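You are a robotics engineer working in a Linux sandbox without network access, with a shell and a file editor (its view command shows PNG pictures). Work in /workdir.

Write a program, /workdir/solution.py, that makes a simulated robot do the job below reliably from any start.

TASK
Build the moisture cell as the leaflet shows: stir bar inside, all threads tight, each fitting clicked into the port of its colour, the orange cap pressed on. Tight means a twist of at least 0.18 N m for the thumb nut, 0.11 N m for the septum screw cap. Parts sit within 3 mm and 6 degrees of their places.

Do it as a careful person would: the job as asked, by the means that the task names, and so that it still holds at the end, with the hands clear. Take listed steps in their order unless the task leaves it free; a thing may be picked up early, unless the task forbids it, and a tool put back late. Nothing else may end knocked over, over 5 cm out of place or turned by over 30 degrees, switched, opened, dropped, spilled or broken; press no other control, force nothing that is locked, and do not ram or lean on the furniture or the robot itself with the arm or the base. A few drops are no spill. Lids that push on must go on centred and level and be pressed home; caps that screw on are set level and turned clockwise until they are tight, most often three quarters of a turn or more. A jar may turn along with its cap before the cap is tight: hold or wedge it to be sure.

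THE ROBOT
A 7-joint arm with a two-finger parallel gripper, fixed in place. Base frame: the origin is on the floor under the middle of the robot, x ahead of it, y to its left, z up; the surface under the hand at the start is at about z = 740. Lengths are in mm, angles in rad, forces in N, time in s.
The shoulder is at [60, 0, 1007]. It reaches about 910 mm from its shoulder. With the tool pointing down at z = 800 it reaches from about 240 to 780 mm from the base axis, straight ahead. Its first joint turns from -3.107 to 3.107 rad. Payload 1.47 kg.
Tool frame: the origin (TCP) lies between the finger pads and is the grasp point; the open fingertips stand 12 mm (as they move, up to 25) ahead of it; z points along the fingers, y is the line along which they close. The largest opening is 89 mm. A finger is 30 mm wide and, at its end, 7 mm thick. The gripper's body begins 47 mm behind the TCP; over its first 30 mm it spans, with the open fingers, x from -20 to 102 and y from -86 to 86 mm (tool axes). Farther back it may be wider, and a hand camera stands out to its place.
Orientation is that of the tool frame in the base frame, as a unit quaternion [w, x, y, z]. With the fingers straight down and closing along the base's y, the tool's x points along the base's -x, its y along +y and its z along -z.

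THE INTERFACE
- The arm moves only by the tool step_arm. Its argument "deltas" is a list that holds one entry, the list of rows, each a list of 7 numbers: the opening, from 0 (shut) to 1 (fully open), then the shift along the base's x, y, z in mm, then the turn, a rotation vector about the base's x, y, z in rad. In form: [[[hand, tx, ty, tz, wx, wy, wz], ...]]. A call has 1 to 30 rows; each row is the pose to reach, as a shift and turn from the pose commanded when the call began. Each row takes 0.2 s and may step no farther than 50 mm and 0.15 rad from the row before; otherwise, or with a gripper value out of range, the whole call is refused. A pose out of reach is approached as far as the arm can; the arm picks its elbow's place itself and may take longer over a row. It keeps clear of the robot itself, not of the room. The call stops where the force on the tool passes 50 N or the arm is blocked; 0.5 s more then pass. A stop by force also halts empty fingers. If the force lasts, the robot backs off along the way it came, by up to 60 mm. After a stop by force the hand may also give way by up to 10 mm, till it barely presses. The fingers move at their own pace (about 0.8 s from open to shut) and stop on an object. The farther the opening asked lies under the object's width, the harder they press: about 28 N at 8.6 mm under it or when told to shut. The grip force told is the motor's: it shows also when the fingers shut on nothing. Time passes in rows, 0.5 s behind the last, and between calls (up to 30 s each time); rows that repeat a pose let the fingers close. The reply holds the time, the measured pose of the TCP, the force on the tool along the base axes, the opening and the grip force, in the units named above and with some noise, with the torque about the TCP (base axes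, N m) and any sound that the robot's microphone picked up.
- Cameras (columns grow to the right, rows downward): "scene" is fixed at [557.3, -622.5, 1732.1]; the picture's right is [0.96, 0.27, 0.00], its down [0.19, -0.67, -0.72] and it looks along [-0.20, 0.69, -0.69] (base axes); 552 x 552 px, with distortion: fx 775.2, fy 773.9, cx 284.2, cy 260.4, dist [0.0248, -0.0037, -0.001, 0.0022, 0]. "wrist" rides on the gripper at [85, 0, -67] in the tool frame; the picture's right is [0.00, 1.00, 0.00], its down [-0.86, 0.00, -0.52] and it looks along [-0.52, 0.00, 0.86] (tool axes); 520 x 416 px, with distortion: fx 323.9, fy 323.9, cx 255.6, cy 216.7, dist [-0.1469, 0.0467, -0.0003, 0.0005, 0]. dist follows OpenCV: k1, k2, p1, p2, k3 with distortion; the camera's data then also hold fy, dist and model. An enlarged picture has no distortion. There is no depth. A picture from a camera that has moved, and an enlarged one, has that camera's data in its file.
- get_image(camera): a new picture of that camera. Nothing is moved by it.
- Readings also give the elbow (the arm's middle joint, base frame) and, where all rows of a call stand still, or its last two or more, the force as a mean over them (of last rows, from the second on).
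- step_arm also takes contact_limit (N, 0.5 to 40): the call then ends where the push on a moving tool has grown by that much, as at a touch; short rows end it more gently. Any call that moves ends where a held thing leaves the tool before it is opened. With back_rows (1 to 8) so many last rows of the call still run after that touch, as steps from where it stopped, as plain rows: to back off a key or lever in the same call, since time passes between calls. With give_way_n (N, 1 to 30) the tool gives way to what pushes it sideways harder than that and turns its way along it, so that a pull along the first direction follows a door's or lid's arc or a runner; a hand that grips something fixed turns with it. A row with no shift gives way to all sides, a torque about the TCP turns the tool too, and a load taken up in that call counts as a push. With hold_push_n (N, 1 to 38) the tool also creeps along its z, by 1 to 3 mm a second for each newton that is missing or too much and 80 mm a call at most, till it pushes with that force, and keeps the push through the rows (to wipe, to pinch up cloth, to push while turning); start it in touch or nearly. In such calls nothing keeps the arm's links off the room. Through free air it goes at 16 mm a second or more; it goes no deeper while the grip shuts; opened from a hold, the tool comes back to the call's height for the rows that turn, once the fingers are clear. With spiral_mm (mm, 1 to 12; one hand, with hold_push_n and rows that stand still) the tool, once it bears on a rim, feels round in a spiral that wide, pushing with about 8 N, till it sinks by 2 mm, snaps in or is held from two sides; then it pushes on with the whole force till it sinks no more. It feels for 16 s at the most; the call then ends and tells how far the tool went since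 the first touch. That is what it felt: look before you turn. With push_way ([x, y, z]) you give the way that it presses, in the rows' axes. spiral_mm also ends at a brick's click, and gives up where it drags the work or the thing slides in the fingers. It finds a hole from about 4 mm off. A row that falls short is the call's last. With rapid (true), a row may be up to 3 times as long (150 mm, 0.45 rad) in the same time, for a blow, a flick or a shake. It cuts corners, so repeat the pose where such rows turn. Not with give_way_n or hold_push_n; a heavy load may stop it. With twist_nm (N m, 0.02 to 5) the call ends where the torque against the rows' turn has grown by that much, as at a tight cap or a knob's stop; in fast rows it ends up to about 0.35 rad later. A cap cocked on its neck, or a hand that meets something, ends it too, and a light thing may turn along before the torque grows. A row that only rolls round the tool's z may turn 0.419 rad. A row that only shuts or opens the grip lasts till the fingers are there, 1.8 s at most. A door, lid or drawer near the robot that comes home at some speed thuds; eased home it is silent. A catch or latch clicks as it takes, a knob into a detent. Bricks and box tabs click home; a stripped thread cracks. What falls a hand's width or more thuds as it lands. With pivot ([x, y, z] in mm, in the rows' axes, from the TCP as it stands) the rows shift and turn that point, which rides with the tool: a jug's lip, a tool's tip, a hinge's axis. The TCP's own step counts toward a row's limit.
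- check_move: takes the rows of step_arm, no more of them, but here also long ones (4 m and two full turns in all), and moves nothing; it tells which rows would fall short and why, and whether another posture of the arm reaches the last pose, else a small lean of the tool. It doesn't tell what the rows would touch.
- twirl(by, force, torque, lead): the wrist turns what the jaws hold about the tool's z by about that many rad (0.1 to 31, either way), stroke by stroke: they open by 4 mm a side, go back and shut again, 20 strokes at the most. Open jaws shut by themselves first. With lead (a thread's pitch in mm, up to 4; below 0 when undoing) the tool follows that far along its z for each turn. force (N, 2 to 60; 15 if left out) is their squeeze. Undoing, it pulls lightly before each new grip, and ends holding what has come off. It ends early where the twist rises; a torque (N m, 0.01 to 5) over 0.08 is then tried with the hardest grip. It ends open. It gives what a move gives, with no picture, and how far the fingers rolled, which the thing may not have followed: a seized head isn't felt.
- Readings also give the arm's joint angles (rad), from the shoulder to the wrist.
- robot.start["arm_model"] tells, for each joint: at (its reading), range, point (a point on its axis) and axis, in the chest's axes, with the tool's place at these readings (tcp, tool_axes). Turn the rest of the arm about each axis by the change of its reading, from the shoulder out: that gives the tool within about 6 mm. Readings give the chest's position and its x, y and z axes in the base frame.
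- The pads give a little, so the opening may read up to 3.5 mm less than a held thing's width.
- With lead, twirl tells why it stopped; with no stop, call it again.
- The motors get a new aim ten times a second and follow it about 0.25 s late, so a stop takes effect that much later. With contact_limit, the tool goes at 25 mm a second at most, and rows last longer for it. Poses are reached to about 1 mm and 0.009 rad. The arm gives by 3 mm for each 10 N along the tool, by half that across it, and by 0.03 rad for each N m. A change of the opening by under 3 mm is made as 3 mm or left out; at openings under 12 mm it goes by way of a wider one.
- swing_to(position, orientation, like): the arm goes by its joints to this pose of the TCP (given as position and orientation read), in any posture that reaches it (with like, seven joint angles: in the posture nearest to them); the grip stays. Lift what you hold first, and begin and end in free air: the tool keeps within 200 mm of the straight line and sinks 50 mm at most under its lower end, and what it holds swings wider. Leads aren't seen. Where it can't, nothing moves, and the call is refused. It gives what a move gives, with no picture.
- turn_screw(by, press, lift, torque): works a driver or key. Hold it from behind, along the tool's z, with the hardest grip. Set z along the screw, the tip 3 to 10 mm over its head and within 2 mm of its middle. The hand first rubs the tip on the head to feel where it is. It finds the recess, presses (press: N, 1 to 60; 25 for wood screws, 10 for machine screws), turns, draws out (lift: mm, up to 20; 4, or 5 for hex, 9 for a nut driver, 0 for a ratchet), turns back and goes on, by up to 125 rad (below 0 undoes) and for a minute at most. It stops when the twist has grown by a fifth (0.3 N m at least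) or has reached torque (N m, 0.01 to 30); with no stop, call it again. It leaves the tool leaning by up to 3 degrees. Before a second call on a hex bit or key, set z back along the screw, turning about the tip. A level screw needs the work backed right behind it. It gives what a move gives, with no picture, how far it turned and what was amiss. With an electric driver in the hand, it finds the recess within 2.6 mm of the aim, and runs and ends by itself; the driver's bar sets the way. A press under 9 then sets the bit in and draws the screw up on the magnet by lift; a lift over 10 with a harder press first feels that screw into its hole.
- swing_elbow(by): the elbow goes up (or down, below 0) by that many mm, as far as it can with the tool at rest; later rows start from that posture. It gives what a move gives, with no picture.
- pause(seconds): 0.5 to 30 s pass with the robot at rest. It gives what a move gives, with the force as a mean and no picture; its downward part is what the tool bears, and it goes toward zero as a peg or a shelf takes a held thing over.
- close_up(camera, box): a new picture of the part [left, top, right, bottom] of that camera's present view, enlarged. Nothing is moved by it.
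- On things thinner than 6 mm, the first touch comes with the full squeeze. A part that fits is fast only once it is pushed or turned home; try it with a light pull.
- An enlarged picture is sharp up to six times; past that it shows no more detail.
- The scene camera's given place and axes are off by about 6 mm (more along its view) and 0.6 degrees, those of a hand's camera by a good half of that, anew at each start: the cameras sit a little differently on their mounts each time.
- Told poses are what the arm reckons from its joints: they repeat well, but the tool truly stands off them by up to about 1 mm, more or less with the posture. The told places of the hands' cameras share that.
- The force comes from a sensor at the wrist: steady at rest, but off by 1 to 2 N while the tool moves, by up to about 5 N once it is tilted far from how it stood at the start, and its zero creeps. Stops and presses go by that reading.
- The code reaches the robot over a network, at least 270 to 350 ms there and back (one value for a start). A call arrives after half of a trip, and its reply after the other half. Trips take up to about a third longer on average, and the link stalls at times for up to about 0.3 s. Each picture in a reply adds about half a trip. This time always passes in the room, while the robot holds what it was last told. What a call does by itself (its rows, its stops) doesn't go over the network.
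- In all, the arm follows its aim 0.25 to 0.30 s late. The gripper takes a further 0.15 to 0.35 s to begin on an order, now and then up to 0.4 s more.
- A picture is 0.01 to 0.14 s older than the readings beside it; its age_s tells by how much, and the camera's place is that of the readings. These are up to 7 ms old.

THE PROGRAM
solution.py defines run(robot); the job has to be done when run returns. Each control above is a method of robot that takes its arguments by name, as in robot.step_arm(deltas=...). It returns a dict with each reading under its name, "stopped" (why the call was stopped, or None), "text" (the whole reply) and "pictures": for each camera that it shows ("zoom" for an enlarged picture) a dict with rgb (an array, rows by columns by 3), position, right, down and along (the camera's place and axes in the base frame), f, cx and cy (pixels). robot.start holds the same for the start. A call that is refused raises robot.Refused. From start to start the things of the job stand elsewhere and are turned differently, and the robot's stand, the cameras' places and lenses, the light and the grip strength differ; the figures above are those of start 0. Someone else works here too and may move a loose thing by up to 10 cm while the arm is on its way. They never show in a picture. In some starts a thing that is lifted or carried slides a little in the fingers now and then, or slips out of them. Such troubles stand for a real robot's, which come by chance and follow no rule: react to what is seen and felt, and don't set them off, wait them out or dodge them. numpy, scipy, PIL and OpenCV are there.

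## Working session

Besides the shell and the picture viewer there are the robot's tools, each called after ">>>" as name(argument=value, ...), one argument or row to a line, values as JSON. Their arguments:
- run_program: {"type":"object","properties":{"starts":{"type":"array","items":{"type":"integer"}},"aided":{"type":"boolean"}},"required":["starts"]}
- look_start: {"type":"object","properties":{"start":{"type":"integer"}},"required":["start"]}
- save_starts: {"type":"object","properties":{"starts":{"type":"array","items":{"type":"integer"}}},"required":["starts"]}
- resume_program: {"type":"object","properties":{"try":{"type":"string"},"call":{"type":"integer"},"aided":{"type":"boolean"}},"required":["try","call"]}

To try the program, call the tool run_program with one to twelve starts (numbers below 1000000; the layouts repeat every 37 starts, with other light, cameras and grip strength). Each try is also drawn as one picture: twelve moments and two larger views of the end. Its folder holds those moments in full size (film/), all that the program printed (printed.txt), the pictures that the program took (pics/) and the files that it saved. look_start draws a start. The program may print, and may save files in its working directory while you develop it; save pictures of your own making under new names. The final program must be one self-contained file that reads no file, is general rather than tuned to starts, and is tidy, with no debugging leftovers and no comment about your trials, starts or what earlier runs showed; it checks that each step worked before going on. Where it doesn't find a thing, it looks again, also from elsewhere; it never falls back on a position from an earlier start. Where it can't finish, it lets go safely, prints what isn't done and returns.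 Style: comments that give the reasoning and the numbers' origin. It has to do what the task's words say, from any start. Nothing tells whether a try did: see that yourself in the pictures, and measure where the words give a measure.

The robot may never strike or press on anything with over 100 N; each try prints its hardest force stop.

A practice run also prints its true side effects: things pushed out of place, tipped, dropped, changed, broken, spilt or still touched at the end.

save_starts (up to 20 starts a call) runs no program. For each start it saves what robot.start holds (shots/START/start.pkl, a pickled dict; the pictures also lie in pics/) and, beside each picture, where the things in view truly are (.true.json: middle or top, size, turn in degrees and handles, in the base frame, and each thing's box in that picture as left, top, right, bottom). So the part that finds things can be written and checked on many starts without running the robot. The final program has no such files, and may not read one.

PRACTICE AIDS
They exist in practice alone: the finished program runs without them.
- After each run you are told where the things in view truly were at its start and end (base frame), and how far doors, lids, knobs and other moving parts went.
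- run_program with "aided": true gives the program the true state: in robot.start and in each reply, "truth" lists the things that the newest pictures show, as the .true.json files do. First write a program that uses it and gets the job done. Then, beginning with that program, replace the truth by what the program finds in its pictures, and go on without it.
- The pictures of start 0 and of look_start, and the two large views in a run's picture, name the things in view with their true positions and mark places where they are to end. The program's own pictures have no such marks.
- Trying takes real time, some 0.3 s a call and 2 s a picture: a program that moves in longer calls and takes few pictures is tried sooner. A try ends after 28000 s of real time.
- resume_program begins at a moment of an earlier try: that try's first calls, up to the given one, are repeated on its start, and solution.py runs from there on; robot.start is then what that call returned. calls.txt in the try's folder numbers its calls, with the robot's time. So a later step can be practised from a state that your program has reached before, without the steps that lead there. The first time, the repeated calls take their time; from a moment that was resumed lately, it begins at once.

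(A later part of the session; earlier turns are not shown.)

```bash
cd /workdir; awk '/DONE stir bar/{c=1} /DONE seal ring/{c=0} c' runs/029_start130/log.txt | grep -E "^#|contact_limit|spiral" | cut -c1-210 | head -70
```

```text
# DONE stir bar
# plan seal ring (np.float64(3.425), np.float64(4.7487594339023434e-11), array([ 0.,  0., -1.]), array([ 0. , 40.7,  6.8]))
# inspect seal ring [ 0.38 -0.57  0.  ] 0.81 0.71
78 step_arm (3, array([  0.29,  -0.  ,  -0.  , -14.23,   0.  ,   0.  ,   0.  ]), {'contact_limit': 4.0}) t 164.2 p [191.4, 581.6, 770.2] F [0.1, 0.0, -0.1] T [0.0, 0.01, 0.0] w 25.5 0.1 2.2s
# in hand [ 0.4   0.47 -0.8 ] [-0. -0. -0.] 0.85
# in hand [ 0.3   0.54 -0.72] [-0. -0.  0.] 0.85
# sight glass cell [1.2  0.92 0.11] 0.54
86 step_arm (3, array([  0.  ,   1.04,   0.42, -13.92,   0.  ,   0.  ,  -0.  ]), {'contact_limit': 7}) t 176.8 p [480.8, 380.1, 878.8] F [-0.1, 0.1, -0.6] T [0.0, 0.0, 0.02] w 10.7 27.9 5.4s
90 step_arm (6, array([  0.  ,  -0.  ,  -0.  , -13.69,   0.  ,   0.  ,   0.  ]), {'contact_limit': 4.0}) t 182.2 p [481.3, 380.1, 871.6] F [-0.2, -0.3, 0.1] T [-0.01, 0.01, 0.0] w 10.7 28.1 stopped in row 6: th
# touch 4.19 [-0.1  -0.2   0.6  -0.05  0.01 -0.02]
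# pushed 2.49 [ 0.5   0.8   7.4  -0.05 -0.12  0.01] False
94 step_arm (2, array([0., 0., 0., 0., 0., 0., 0.]), {'hold_push_n': 8, 'spiral_mm': 3, 'push_way': [0, 0, -1]}) t 203.4 p [481.4, 382.2, 870.1] F [-0.55, 1.08, 7.59] T [-0.01, -0.12, -0.01] w 10.7 28.0 the too
# spiral 2.16 [ 0.8   0.   -0.9  -0.02 -0.02  0.02] False
96 step_arm (2, array([ 0.  , -0.  , -0.  , -4.16,  0.  ,  0.  ,  0.  ]), {'contact_limit': 4.0}) t 206.3 p [480.3, 383.6, 871.1] F [-0.2, -0.2, 0.8] T [0.01, 0.03, -0.01] w 10.7 28.0 stopped in row 2: the forc
# touch 2.56 [-0.1  -0.1   1.3  -0.03  0.03 -0.03]
# pushed 1.46 [-1.2   1.    7.2  -0.02  0.07 -0.03] False
99 step_arm (2, array([0.  , 0.  , 0.  , 9.04, 0.  , 0.  , 0.  ]), {'contact_limit': 6}) t 210.2 p [479.6, 384.3, 881.5] F [0.1, -0.1, -0.2] T [0.04, 0.01, 0.0] w 10.7 27.8 4.3s
# in hand [ 0.03  0.32 -4.54] [-0.08 -0.02 -0.  ] 0.56
# sight glass cell [-0.02  0.29  0.02] 0.6
104 step_arm (3, array([  0.  ,  -0.82,  -1.39, -12.48,   0.07,  -0.02,  -0.01]), {'contact_limit': 7}) t 216.5 p [479.5, 378.1, 879.0] F [0.0, -0.4, 0.1] T [0.07, 0.0, 0.01] w 10.7 28.6 6.4s
106 step_arm (6, array([  0.  ,  -0.  ,  -0.  , -12.99,   0.  ,   0.  ,   0.  ]), {'contact_limit': 4.0}) t 219.7 p [479.8, 378.4, 871.6] F [0.1, -0.7, 1.0] T [0.05, 0.0, 0.0] w 10.7 28.1 stopped in row 6: the 
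# touch 5.57 [-0.2  -0.5   1.4   0.   -0.04 -0.01]
# pushed 4.57 [ 0.6   0.8   6.6  -0.04  0.01  0.01] False
109 step_arm (2, array([0., 0., 0., 0., 0., 0., 0.]), {'hold_push_n': 8, 'spiral_mm': 3, 'push_way': [0, 0, -1]}) t 239.8 p [479.9, 378.2, 871.6] F [-0.23, 0.63, 7.65] T [0.11, -0.08, -0.01] w 10.7 27.8 the too
# spiral 5.97 [-0.8  -0.3   0.8  -0.01 -0.02 -0.01] False
111 step_arm (4, array([ 0.  , -0.  , -0.  , -7.97,  0.  ,  0.  ,  0.  ]), {'contact_limit': 4.0}) t 242.6 p [480.6, 377.5, 872.8] F [0.1, -0.6, 0.5] T [0.02, 0.04, 0.01] w 10.7 27.8 stopped in row 3: the force
# touch 6.17 [-0.2  -0.4   0.9  -0.03  0.    0.  ]
# pushed 4.77 [-1.2   0.2   7.1   0.04  0.09  0.01] False
114 step_arm (2, array([0. , 0. , 0. , 5.9, 0. , 0. , 0. ]), {'contact_limit': 6}) t 246.4 p [479.7, 378.2, 879.6] F [0.0, -0.3, -0.1] T [0.06, 0.01, 0.02] w 10.7 27.7 2.7s
# in hand [-0.31  0.64 -0.55] [-0.05 -0.01 -0.01] 0.83
# sight glass cell [ 0.37 -0.31  0.  ] 0.51
119 step_arm (3, array([  0.  ,   1.51,  -1.03, -10.93,   0.04,  -0.01,  -0.  ]), {'contact_limit': 7}) t 252.4 p [481.0, 376.1, 880.0] F [0.1, -0.4, -0.1] T [0.07, 0.02, 0.01] w 10.7 27.9 4.4s
122 step_arm (6, array([  0.  ,  -0.  ,  -0.  , -14.55,   0.  ,   0.  ,   0.  ]), {'contact_limit': 4.0}) t 256.5 p [480.1, 376.9, 873.0] F [0.3, -0.7, 1.1] T [0.06, 0.02, 0.01] w 10.7 28.2 stopped in row 5: th
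# touch 5.42 [ 0.   -0.4   1.2   0.01 -0.02  0.  ]
# pushed 3.82 [ 0.2   1.1   7.3   0.03  0.12 -0.01] False
126 step_arm (2, array([0., 0., 0., 0., 0., 0., 0.]), {'hold_push_n': 8, 'spiral_mm': 3, 'push_way': [0, 0, -1]}) t 277.6 p [479.3, 380.5, 871.4] F [-0.21, 0.34, 7.64] T [0.08, 0.07, 0.05] w 10.7 27.8 the tool 
# spiral 3.22 [ 0.1  -0.4   0.9   0.03  0.02  0.01] False
128 step_arm (3, array([ 0.  , -0.  , -0.  , -5.22,  0.  ,  0.  ,  0.  ]), {'contact_limit': 4.0}) t 280.6 p [479.5, 380.7, 871.7] F [0.1, -0.8, 1.3] T [0.1, 0.02, 0.0] w 10.7 27.8 stopped in row 3: the force o
# touch 3.12 [-0.2  -0.5   1.4   0.05 -0.02 -0.01]
# pushed 1.92 [ 0.    0.4   8.   -0.04 -0.01  0.01] False
132 step_arm (2, array([0. , 0. , 0. , 9.6, 0. , 0. , 0. ]), {'contact_limit': 6}) t 285.4 p [479.1, 380.9, 882.4] F [0.7, -0.2, 0.1] T [0.04, 0.09, 0.03] w 10.7 27.5 3.1s
# TROUBLE the seal ring does not go in
# in hand [ 0.24 -0.12 -1.63] [ 0.02  0.02 -0.  ] 0.8
138 step_arm (5, array([  0.  ,  -0.3 ,  -0.62, -20.96,   0.01,  -0.02,   0.  ]), {'contact_limit': 7}) t 295.9 p [191.9, 583.2, 773.9] F [0.4, 0.0, 0.2] T [-0.01, 0.07, -0.01] w 10.7 28.2 4.5s
140 step_arm (4, array([ 0., -0., -0., -9.,  0.,  0.,  0.]), {'contact_limit': 4.0}) t 299.0 p [192.3, 584.8, 768.1] F [0.2, -0.1, 0.4] T [-0.02, 0.03, 0.01] w 10.7 28.4 stopped in row 4: the force on the tool 
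# in hand [ 0.29  0.24 -0.  ] [ 0. -0.  0.] 0.03
# in hand [-0.42  0.24 -0.01] [-0.  -0.1  0. ] 0.06
# in hand [-0.15 -0.1   0.07] [ 0.01  0.01 -0.  ] 0.04
# bar [3.33 7.5  0.  ] 0.74 0.39
# plan seal ring (np.float64(3.425), np.float64(4.6247256895016345e-11), array([ 0.,  0., -1.]), array([ 0. , 40.7,  6.8]))
# inspect seal ring [2.27 5.99 0.  ] 0.6 0.68
# plan seal ring (np.float64(3.425), np.float64(6.414454536228283e-11), array([ 0.,  0., -1.]), array([ 0. , 40.7,  6.8]))
# inspect seal ring [0.27 0.18 0.  ] 0.51 0.69
158 step_arm (4, array([  0.29,  -0.  ,  -0.  , -15.03,   0.  ,   0.  ,   0.  ]), {'contact_limit': 4.0}) t 324.8 p [194.1, 588.3, 770.1] F [0.4, 0.0, 0.5] T [0.01, 0.06, 0.01] w 25.5 0.0 2.7s
# in hand [ 0.33  0.37 -0.65] [-0. -0. -0.] 0.89
# in hand [ 0.39  0.43 -0.69] [-0.01 -0.   -0.  ] 0.87
# sight glass cell [ 0.21 -1.08  0.16] 0.68
167 step_arm (3, array([  0.  ,   1.2 ,  -0.27, -12.2 ,   0.  ,  -0.  ,   0.  ]), {'contact_limit': 7}) t 341.1 p [521.8, 337.7, 880.8] F [0.5, 0.0, 0.1] T [0.01, 0.06, 0.02] w 10.7 28.0 4.5s
169 step_arm (6, array([  0.  ,  -0.  ,  -0.  , -13.83,   0.  ,   0.  ,   0.  ]), {'contact_limit': 4.0}) t 344.4 p [521.8, 337.7, 868.6] F [0.0, 0.1, 1.1] T [0.01, 0.04, 0.03] w 10.7 27.7 stopped in row 6: the
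# touch 0.83 [-0.4   0.    1.1   0.02 -0.01  0.02]
# in hand [ 0.27  0.12 -0.04] [-0.    0.01  0.  ] 0.07
# in hand [ 0.05 -0.16 -0.06] [-0.01 -0.   -0.  ] 0.1
# in hand [-0.12 -0.33 -0.08] [ 0.   -0.01 -0.  ] 0.06
# sight glass cell [ 0.38 -0.15  0.16] 0.65
# on cell seal ring [-0.09 -0.24  0.89] [0.81 0.81 0.5  0.09 0.07]
```

```bash
sleep 420; cat /tmp/graphA.txt /tmp/graphB.txt | wc -l; grep -h -v " ok " /tmp/graphA.txt /tmp/graphB.txt | cut -c1-200; cd /workdir; cat dev/y1.py; cat dev/build.py; cat src/80_eyes.py
```

```text
279
4 electrode lying r 758 FAIL the fingers can not get at the electrode 34s park electrode; drag [241.48 7; drag [271.48 7; drag [304.71 6; drag [330.81 7; drag [352.01 7
12 septum lying r 694 FAIL the fingers can not get at the septum 25s park septum
9 thumb nut inverted r 676 FAIL the fingers can not get at the thumb nut 18s park thumb nut
9 septum inverted r 686 FAIL the fingers can not get at the septum 37s park septum; drag [621.25 4
11 septum tipped r 636 FAIL the fingers can not get at the septum 31s park septum; drag [573.46 4; HIT hand/septu
SKIP=(); RESUME=None
def done_hook(name):
    j=DEV['job']
    if DEV['truth']: log('truth',[(t['name'],j.bench.base.pose.local(t['centre']),t['tilt']) for t in DEV['truth'] if NAMES.get(t['name'],t['name'])==name])
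    save_state(j,'%02d'%(15-len(j.to_do)))
_gb=Eyes.get_bearings
def _gb2(self):
    if not RESUME: _gb(self); self.arm.shift(UP*1); save_state(DEV['job'],'00')
Eyes.get_bearings=_gb2
_co=Build.carry_out
def _co2(self,step):
    if step.thing.kind not in SKIP: _co(self,step)
Build.carry_out=_co2
_bi=Build.__init__
def _bi2(self,robot):
    S=RESUME and pickle.load(open('/workdir/runs/%s.pkl'%RESUME,'rb'))
    DEV['start']=S['start'] if S else robot.start; DEV['job']=self
    _bi(self,Proxy(robot,DEV['start']))
    if S:
        for st in self.to_do[:15-S['todo']]: st.inserted=st.fast=True; self.seen.add(st)
        load_state(self,S); self.to_do=self.to_do[15-S['todo']:]
        if 'position' in robot.start: self.arm.reading=robot.start
        else: self.arm.call('pause',seconds=0.5); DEV['n']=S['n']+1
Build.__init__=_bi2
_run=run
def run(robot):
    try: _run(robot)
    except Exception:
        log(traceback.format_exc()); raise
    log('END',time.time()-DEV['t0'])
import sys, glob
out=''.join(open(f).read() for f in sorted(glob.glob('/workdir/src/*.py')))
for f in sys.argv[1:]: out+='\n\n'+open('/workdir/dev/'+f+'.py').read()
open('/workdir/solution.py','w').write(out)
print(len(out.splitlines()),'lines')


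# ---------------------------------------------------------------- looking

SHIFTS = freedoms(np.eye(3))
LEVEL_SHIFTS = freedoms([EX, EY])


class Eyes:
    """Takes the hand camera round, and keeps the bench's record true."""

    def __init__(self, pilot):
        self.pilot, self.arm, self.bench = pilot, pilot.arm, pilot.bench
        self.finder = Finder(self.bench)
        self.bench_colour = None
        self.lost = {}  # for each part whose place is unknown, the point where it was last

    def wide_view(self, point, yaws, distance=450):
        """The bench round a point, with wide open fingers; None if no such view is in reach."""
        self.pilot.set_jaws(FULL_OPEN)
        # With a pitch of 0.54 the camera looks straight down.
        poses = [self.arm.viewpoint(point, distance, yaw, pitch) for yaw in yaws for pitch in (0.54, 0.35, 0.7, 0.15)]
        return self.arm.look() if self.pilot.go_to_any(poses) else None

    def wide_views(self, stations, aside=0.0):
        """Views of places given in the base's frame, taken from the nearer end of the row on."""
        base = self.bench.base.pose
        points = [base([x, y, 0]) for x, y in stations]
        if norm(points[-1] - self.arm.pose.p) < norm(points[0] - self.arm.pose.p):
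            points.reverse()
        views = [self.wide_view(point, [base.yaw + math.pi / 2 + aside]) for point in points]
        return [view for view in views if view]

    def first_glances(self):
        yield View(self.arm.robot.start['pictures']['scene'])
        shoulder = self.arm.linkage.shoulder * [1, 1, 0] + UP * self.bench.level
        for way in bearing(self.arm.pose.p - shoulder) + np.array([0, 0.7, -0.7, -1.4, -2.1]):
            if view := self.wide_view(shoulder + heading(way) * 480, [way], 480):
                yield view
                yield View(self.arm.call('get_image', camera='scene')['pictures']['scene'])

    def get_bearings(self):
        """Finds the base and the leaflet, calibrates the hand camera on the base, and finds all else."""
        arm, bench = self.arm, self.bench
        bench.base.pose = next(filter(None, map(self.finder.find_base, self.first_glances())), None)
        if bench.base.pose is None:
            raise Trouble('the base was not found')
        # The fingers hide all but the middle 240 mm of the near side, so the stations are 220 apart.
        views = self.wide_views([(x, -35) for x in (-330, -110, 110, 330)])
        if len(views) < 2:
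            raise Trouble('the bench could not be surveyed')
        base = bench.base.pose
        nearest = min(views, key=lambda view: norm(view.eye - base.p))
        guesses = [base.turned(turn(UP * yaw), base.p) for yaw in (-0.04, 0, 0.04)]
        base = fit([nearest], BASE.solids, search(nearest, BASE.solids, None, guesses, 35)[0], LEVEL_MOVES, (4, 2))[0]
        bench.base.pose = base
        self.finder.find_leaflet(views)
        arm.mount, bench.base.pose, agreement = calibrate(views + self.views_round_base(), base)
        if agreement < 0.5:
            raise Trouble('the hand camera could not be calibrated')
        bench.level = bench.base.pose.p[2] - BASE_SINK
        self.finder.find_leaflet(views)
        for view in views:
            view.balance(bench.shapes())
        self.bench_colour = np.median([np.median(view.bench_colour.reshape(-1, 3), axis=0) for view in views], axis=0)
        self.finder.find_area(views)
        things = bench.parts[:10] + bench.stands + bench.parts[10:]
        self.identify(things, views, 1)
        rounds = self.rounds(views)
        while not all(thing.pose for thing in things) and (views := next(rounds, None)):
            self.identify(things, views)

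    def views_round_base(self):
        """Close views of the base's ring and studs from all sides, upright and leaning."""
        arm, base = self.arm, self.bench.base.pose
        marks = base(np.vstack([solid.corners() for solid in BASE_MARKS]))
        outward = bearing(base.p - arm.linkage.shoulder)
        return [arm.look(marks, 15) for aside, pitch in ((-2.4, 0.1), (-1.4, 0.8), (0, 0.1), (1.4, 0.8), (2.4, 0.1))
                if self.pilot.go_to_any([arm.viewpoint(base([0, 10, 75]), distance, outward + aside, pitch)
                                         for distance in (215, 250, 290)])]

    def identify(self, things, views, ways=4):
        """Looks in some views for those of the things that are missing, resting in up to so many ways."""
        for thing in things:
            if thing.pose is None:
                self.finder.find(thing, views, thing.kind.rests[:max(ways, 2 * (thing.kind is SIEVE))])

    def rounds(self, views=(), point=None):
        """Gives sets of wide views: one round a point, if there is one, then rows over the bench from other sides."""
        if point is not None:
            point = point * [1, 1, 0] + UP * self.bench.level
            if view := self.wide_view(point, bearing(point - self.arm.linkage.shoulder) + np.array([0, 0.8, -0.8]), 380):
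                view.balance(self.bench.shapes())
                yield [view]
        for stations, aside in (([(x, -110) for x in (-400, -200, 0, 200, 400)], 0.0),
                                ([(x, 110) for x in (-330, -110, 110, 330)], 0.5),
                                ([(x, 0) for x in (-420, -210, 0, 210, 420)], -0.7)):
            fresh = self.wide_views(stations, aside)
            for view in fresh:
                view.balance(self.bench.shapes())
            views = [*views[-4:], *fresh]
            yield views

    def find_again(self, thing):
        """Looks for a part that isn't where it was: first round that place, then all over the bench.

        One that has fallen, or seems to be just where it was missed, may lean on something and is studied."""
        fell, likely, studied = thing in self.lost, None, []
        point, thing.pose = thing.middle if thing.pose else self.lost.get(thing), None
        if (lift := self.bench.level + 150 - self.arm.pose.p[2]) > 0:
            self.arm.shift(UP * lift)  # well over the part, wherever it now is
        for views in self.rounds(point=point):
            hunch = self.finder.find(thing, views, thing.kind.rests)
            if thing.pose and not fell and (point is None or norm((thing.middle - point)[:2]) > 12):
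                break
            likely, thing.pose = likely or thing.pose, None
            for place, radius in ((hunch and hunch(thing.kind.middle), 35), (point, 70)):
                if thing.pose is None and place is not None and not any(
                        norm((place - other)[:2]) + radius < wide + 20 for other, wide in studied):
                    studied.append((place, radius))
                    self.study(thing, place, radius)
            if thing.pose:
                break
        thing.pose = thing.pose or likely
        if thing.pose is None:
            raise Trouble(f'the {thing.kind.name} was not found')
        self.lost.pop(thing, None)

    def study(self, thing, point, radius):
        """Looks from three sides for a part that has fallen within a radius of a point."""
        self.pilot.set_jaws(FULL_OPEN)
        point, reach, views = np.array([*point[:2], self.bench.level + 15]), radius + thing.kind.size, []
        for _ in self.stations(point + [heading(spin) * radius / 2 for spin in SPINS[::2]], 170 + reach, (), 0.1):
            views.append(self.close_up(point[None], reach, ()))
            views[-1].balance(self.bench.shapes())
        if len(views) > 1:
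            self.finder.find_fallen(thing, views, point, radius)
        for other in self.bench.parts if thing.pose else ():
            if (other is not thing and other.pose and self.bench.clearance(other.kind, other.pose) < 1
                    and norm(other.middle - thing.middle) < other.kind.size + thing.kind.size + 20):
                self.finder.recheck(other, views)

    def covered(self, tool, points, skip):
        """The share of some points that things hide from the camera while the tool is at a pose."""
        eye = self.arm.camera_at(tool).p
        return np.mean(np.any([hidden(place.local(points), place.local(eye), solids)
                               for solids, place in self.bench.shapes(skip)], axis=0))

    def stations(self, points, distance, skip, pitch=-0.15, used=()):
        """Goes to see some points from three sides, less the directions that are used up; the clearest views first.

        Far out, or beside the leaflet, the views have to differ in pitch instead."""
        arm, used = self.arm, list(used)
        ranked = [(self.covered(tool, points, skip) + abs(extra), tool) for extra in (0, -0.5, 0.5) for yaw in SPINS[::2]
                  for tool in [arm.viewpoint(points.mean(0), distance, yaw, pitch + extra)]]
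        poses = [tool for _, tool in sorted(ranked, key=lambda pair: pair[0])]
        while len(used) < 3:
            poses = [tool for tool in poses if all(angle_between(arm.camera_at(tool).axis, way) > 0.45 for way in used)]
            if not poses or not self.pilot.go_to_any(poses):
                return
            used.append(arm.camera_at(arm.pose).axis)
            yield

    def close_up(self, points, border, skip):
        """An enlarged picture of some points, with all things but those to skip as screens."""
        view = self.arm.look(points, border)
        view.bench_colour = self.bench_colour
        middle = np.mean(points, axis=0)
        view.screens = self.bench.screens(view.eye, middle, np.linalg.norm(points - middle, axis=1).max(), skip)
        return view

    def inspect(self, thing):
        """Measures a loose part from close by; gives its pose, or None if it isn't within 12 mm."""
        kind, pose = thing.kind, thing.pose
        view = self.close_up(pose(husk(kind)), 18, (thing,))
        view.balance(self.bench.shapes())
        turns = leans(pose) or kind.period
        guesses = [pose.turned(turn(UP * yaw), thing.middle) for yaw in (np.linspace(-0.24, 0.24, 9) if turns else [0])]
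        pose, _ = search(view, kind.solids, kind.skin, guesses, 12, 0.35)
        pose, share = fit([view], kind.solids, pose, LEVEL_MOVES if turns else LEVEL_SHIFTS)
        score = evidence([view], kind.solids, kind.skin, pose, 0.8)
        note('inspect', kind.name, pose.p - thing.pose.p, share, score, show=(view, kind.solids, pose))
        return pose if score > 0.2 and share > 0.36 else None

    def sight(self, host, view):
        """How far from its recorded place a fixed thing appears: the arm's own error differs from posture
        to posture, by about 0.5 mm. Nought if the picture doesn't tell."""
        solids = BASE_MARKS if host.kind is BASE else host.kind.solids
        found, _ = search(view, solids, None, [host.pose], 2.0, 0.3)
        found, share = fit([view], solids, found, SHIFTS, (1.0, 0.6, 0.4, 0.3), (1, 1, 10))
        drift = (found.p - host.pose.p) * [1, 1, 0]
        note('sight', host.kind.name, found.p - host.pose.p, share, show=(view, solids, found))
        return drift if share > 0.45 and norm(drift) < 2.5 else np.zeros(3)

    def in_hand(self, view):
        """The carried part's pose in tool axes as a picture shows it, and how well its edges fit.

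        The pads keep it in their middle plane, so it can slide and swing in that but hardly otherwise."""
        kind, tool = self.pilot.carried.kind, view.tool
        x, y, z = tool.R.T
        pose, moves = tool * self.pilot.seat, freedoms([x, y, z], [x, y, z])
        firm = 0.3 if kind in (LID, RING) else 20
        fits = []
        # Parts slide down; the soft ring may also creep up between the pads.
        for slide, swing in itertools.product((0, 3, 7, -3, -7) if kind is RING else (0, 3, 7), (0, 0.1, -0.1)):
            guess = pose.turned(turn(y * swing), tool(UP * 15)).shifted(-UP * slide)
            found, share = fit([view], kind.solids, guess, moves, (2, 1.2, 0.7, 0.4, 0.3), (0.3, 1, 0.3, firm, 0.3, firm))
            fits.append((share - 0.008 * abs(slide) - 0.2 * abs(swing), found))
        share, pose = max(fits, key=lambda pair: pair[0])
        note('in hand', (tool.inverse() * pose).p - self.pilot.seat.p,
             rotvec_of((tool.inverse() * pose).R @ self.pilot.seat.R.T), share, show=(view, kind.solids, pose))
        return tool.inverse() * pose, share

    def stations_round(self, thing, pose):
        """Goes to look at a part on the cell from three sides, beginning where it is if the view is good."""
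        arm, middle = self.arm, pose(thing.kind.middle)
        camera, used = arm.camera_at(arm.pose), []
        if arm.pose.axis[2] < -0.85 and norm(camera.p - middle) < 260 and angle_between(camera.axis, middle - camera.p) < 0.5:
            used.append(unit(middle - camera.p))
            yield
        yield from self.stations(pose(husk(thing.kind)), 215, (thing,), used=used)

    def on_cell(self, thing, goal, host):
        """The pose in which a part stands at or over its place, from where the hand is; None if it isn't seen."""
        kind = thing.kind
        view = self.close_up(goal(husk(kind)), 20, (thing, host))
        view.screens.append((kind.solids, goal))
        goal = goal.shifted(self.sight(host, view))
        view.screens = self.bench.screens(view.eye, goal(kind.middle), kind.size + 15, (thing,))
        # One picture hardly tells height from distance, but the small parts have next to no sideways play.
        sideways = 1 if kind in (GLASS, RING, LID) else 30
        poses = [fit([view], kind.solids, goal.shifted(UP * height), SHIFTS, (1.5, 0.8, 0.4, 0.3),
                     (sideways, sideways, 0.01))[0] for height in (0, 3, 6, 9, 13)]
        # Through the screw cap's hole the septum shows.
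        skin = [np.char.replace(kind.skin[0], 'black', 'red'), kind.skin[1]] if kind is SCREW_CAP else kind.skin
        # Much of a part is hidden once it is built in, so what is in sight has to do.
        scores = [score * min(1, share / 0.2)
                  for _, score, share in (sweep(view, kind.solids, skin, pose, 0.4, 0.2) for pose in poses)]
        pose = poses[int(np.argmax(scores))]
        note('on cell', kind.name, pose.p - goal.p, np.array(scores), show=(view, kind.solids, pose))
        return pose if max(scores) > 0.2 else None

    def bar_in_glass(self, glass):
        """Looks straight down into the glass; gives the pose of the stir bar on its floor, or None."""
        arm, floor = self.arm, glass.pose(UP * (GLASS_FLOOR + BAR.radius))
        for yaw in arm.pose.yaw + np.array([0, 1.6, -1.6]):
            if self.pilot.go_to_any([arm.viewpoint(floor, 250, yaw + aside, 0.54) for aside in (0, 0.5, -0.5, 1, -1)]):
                view = self.close_up(floor[None], 32, (glass,))
                view.screens = []
                poses = [upright(floor, spin) * Pose(-EX * BAR.middle[2], turn(EY * math.pi / 2)) for spin in SPINS[:12]]
                pose, _ = search(view, BAR.solids, None, poses, 18)
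                pose, share = fit([view], BAR.solids, pose, LEVEL_MOVES)
                note('bar', pose(BAR.middle) - floor, share, evidence([view], BAR.solids, None, pose, 0.4),
                     show=(view, BAR.solids, pose))
                if share > 0.5:
                    return pose
        return None
```

```bash
cd /workdir; rm -rf /tmp/src_030; cp -r src /tmp/src_030; python dev/build.py hook y1; cd dev; python dry.py 3 | cut -c1-300
```

```text
2609 lines
3 None ok 294 calls 26s | HIT hand/glass cell in stir bar -10.4; HIT hand/glass cell in seal ring -4.2; park thumb nut; HIT load/glass cell in dosing tip -10.3; HIT load/glass cell in electrode -10.3; HIT load/glass cell in drain tube -10.3
```

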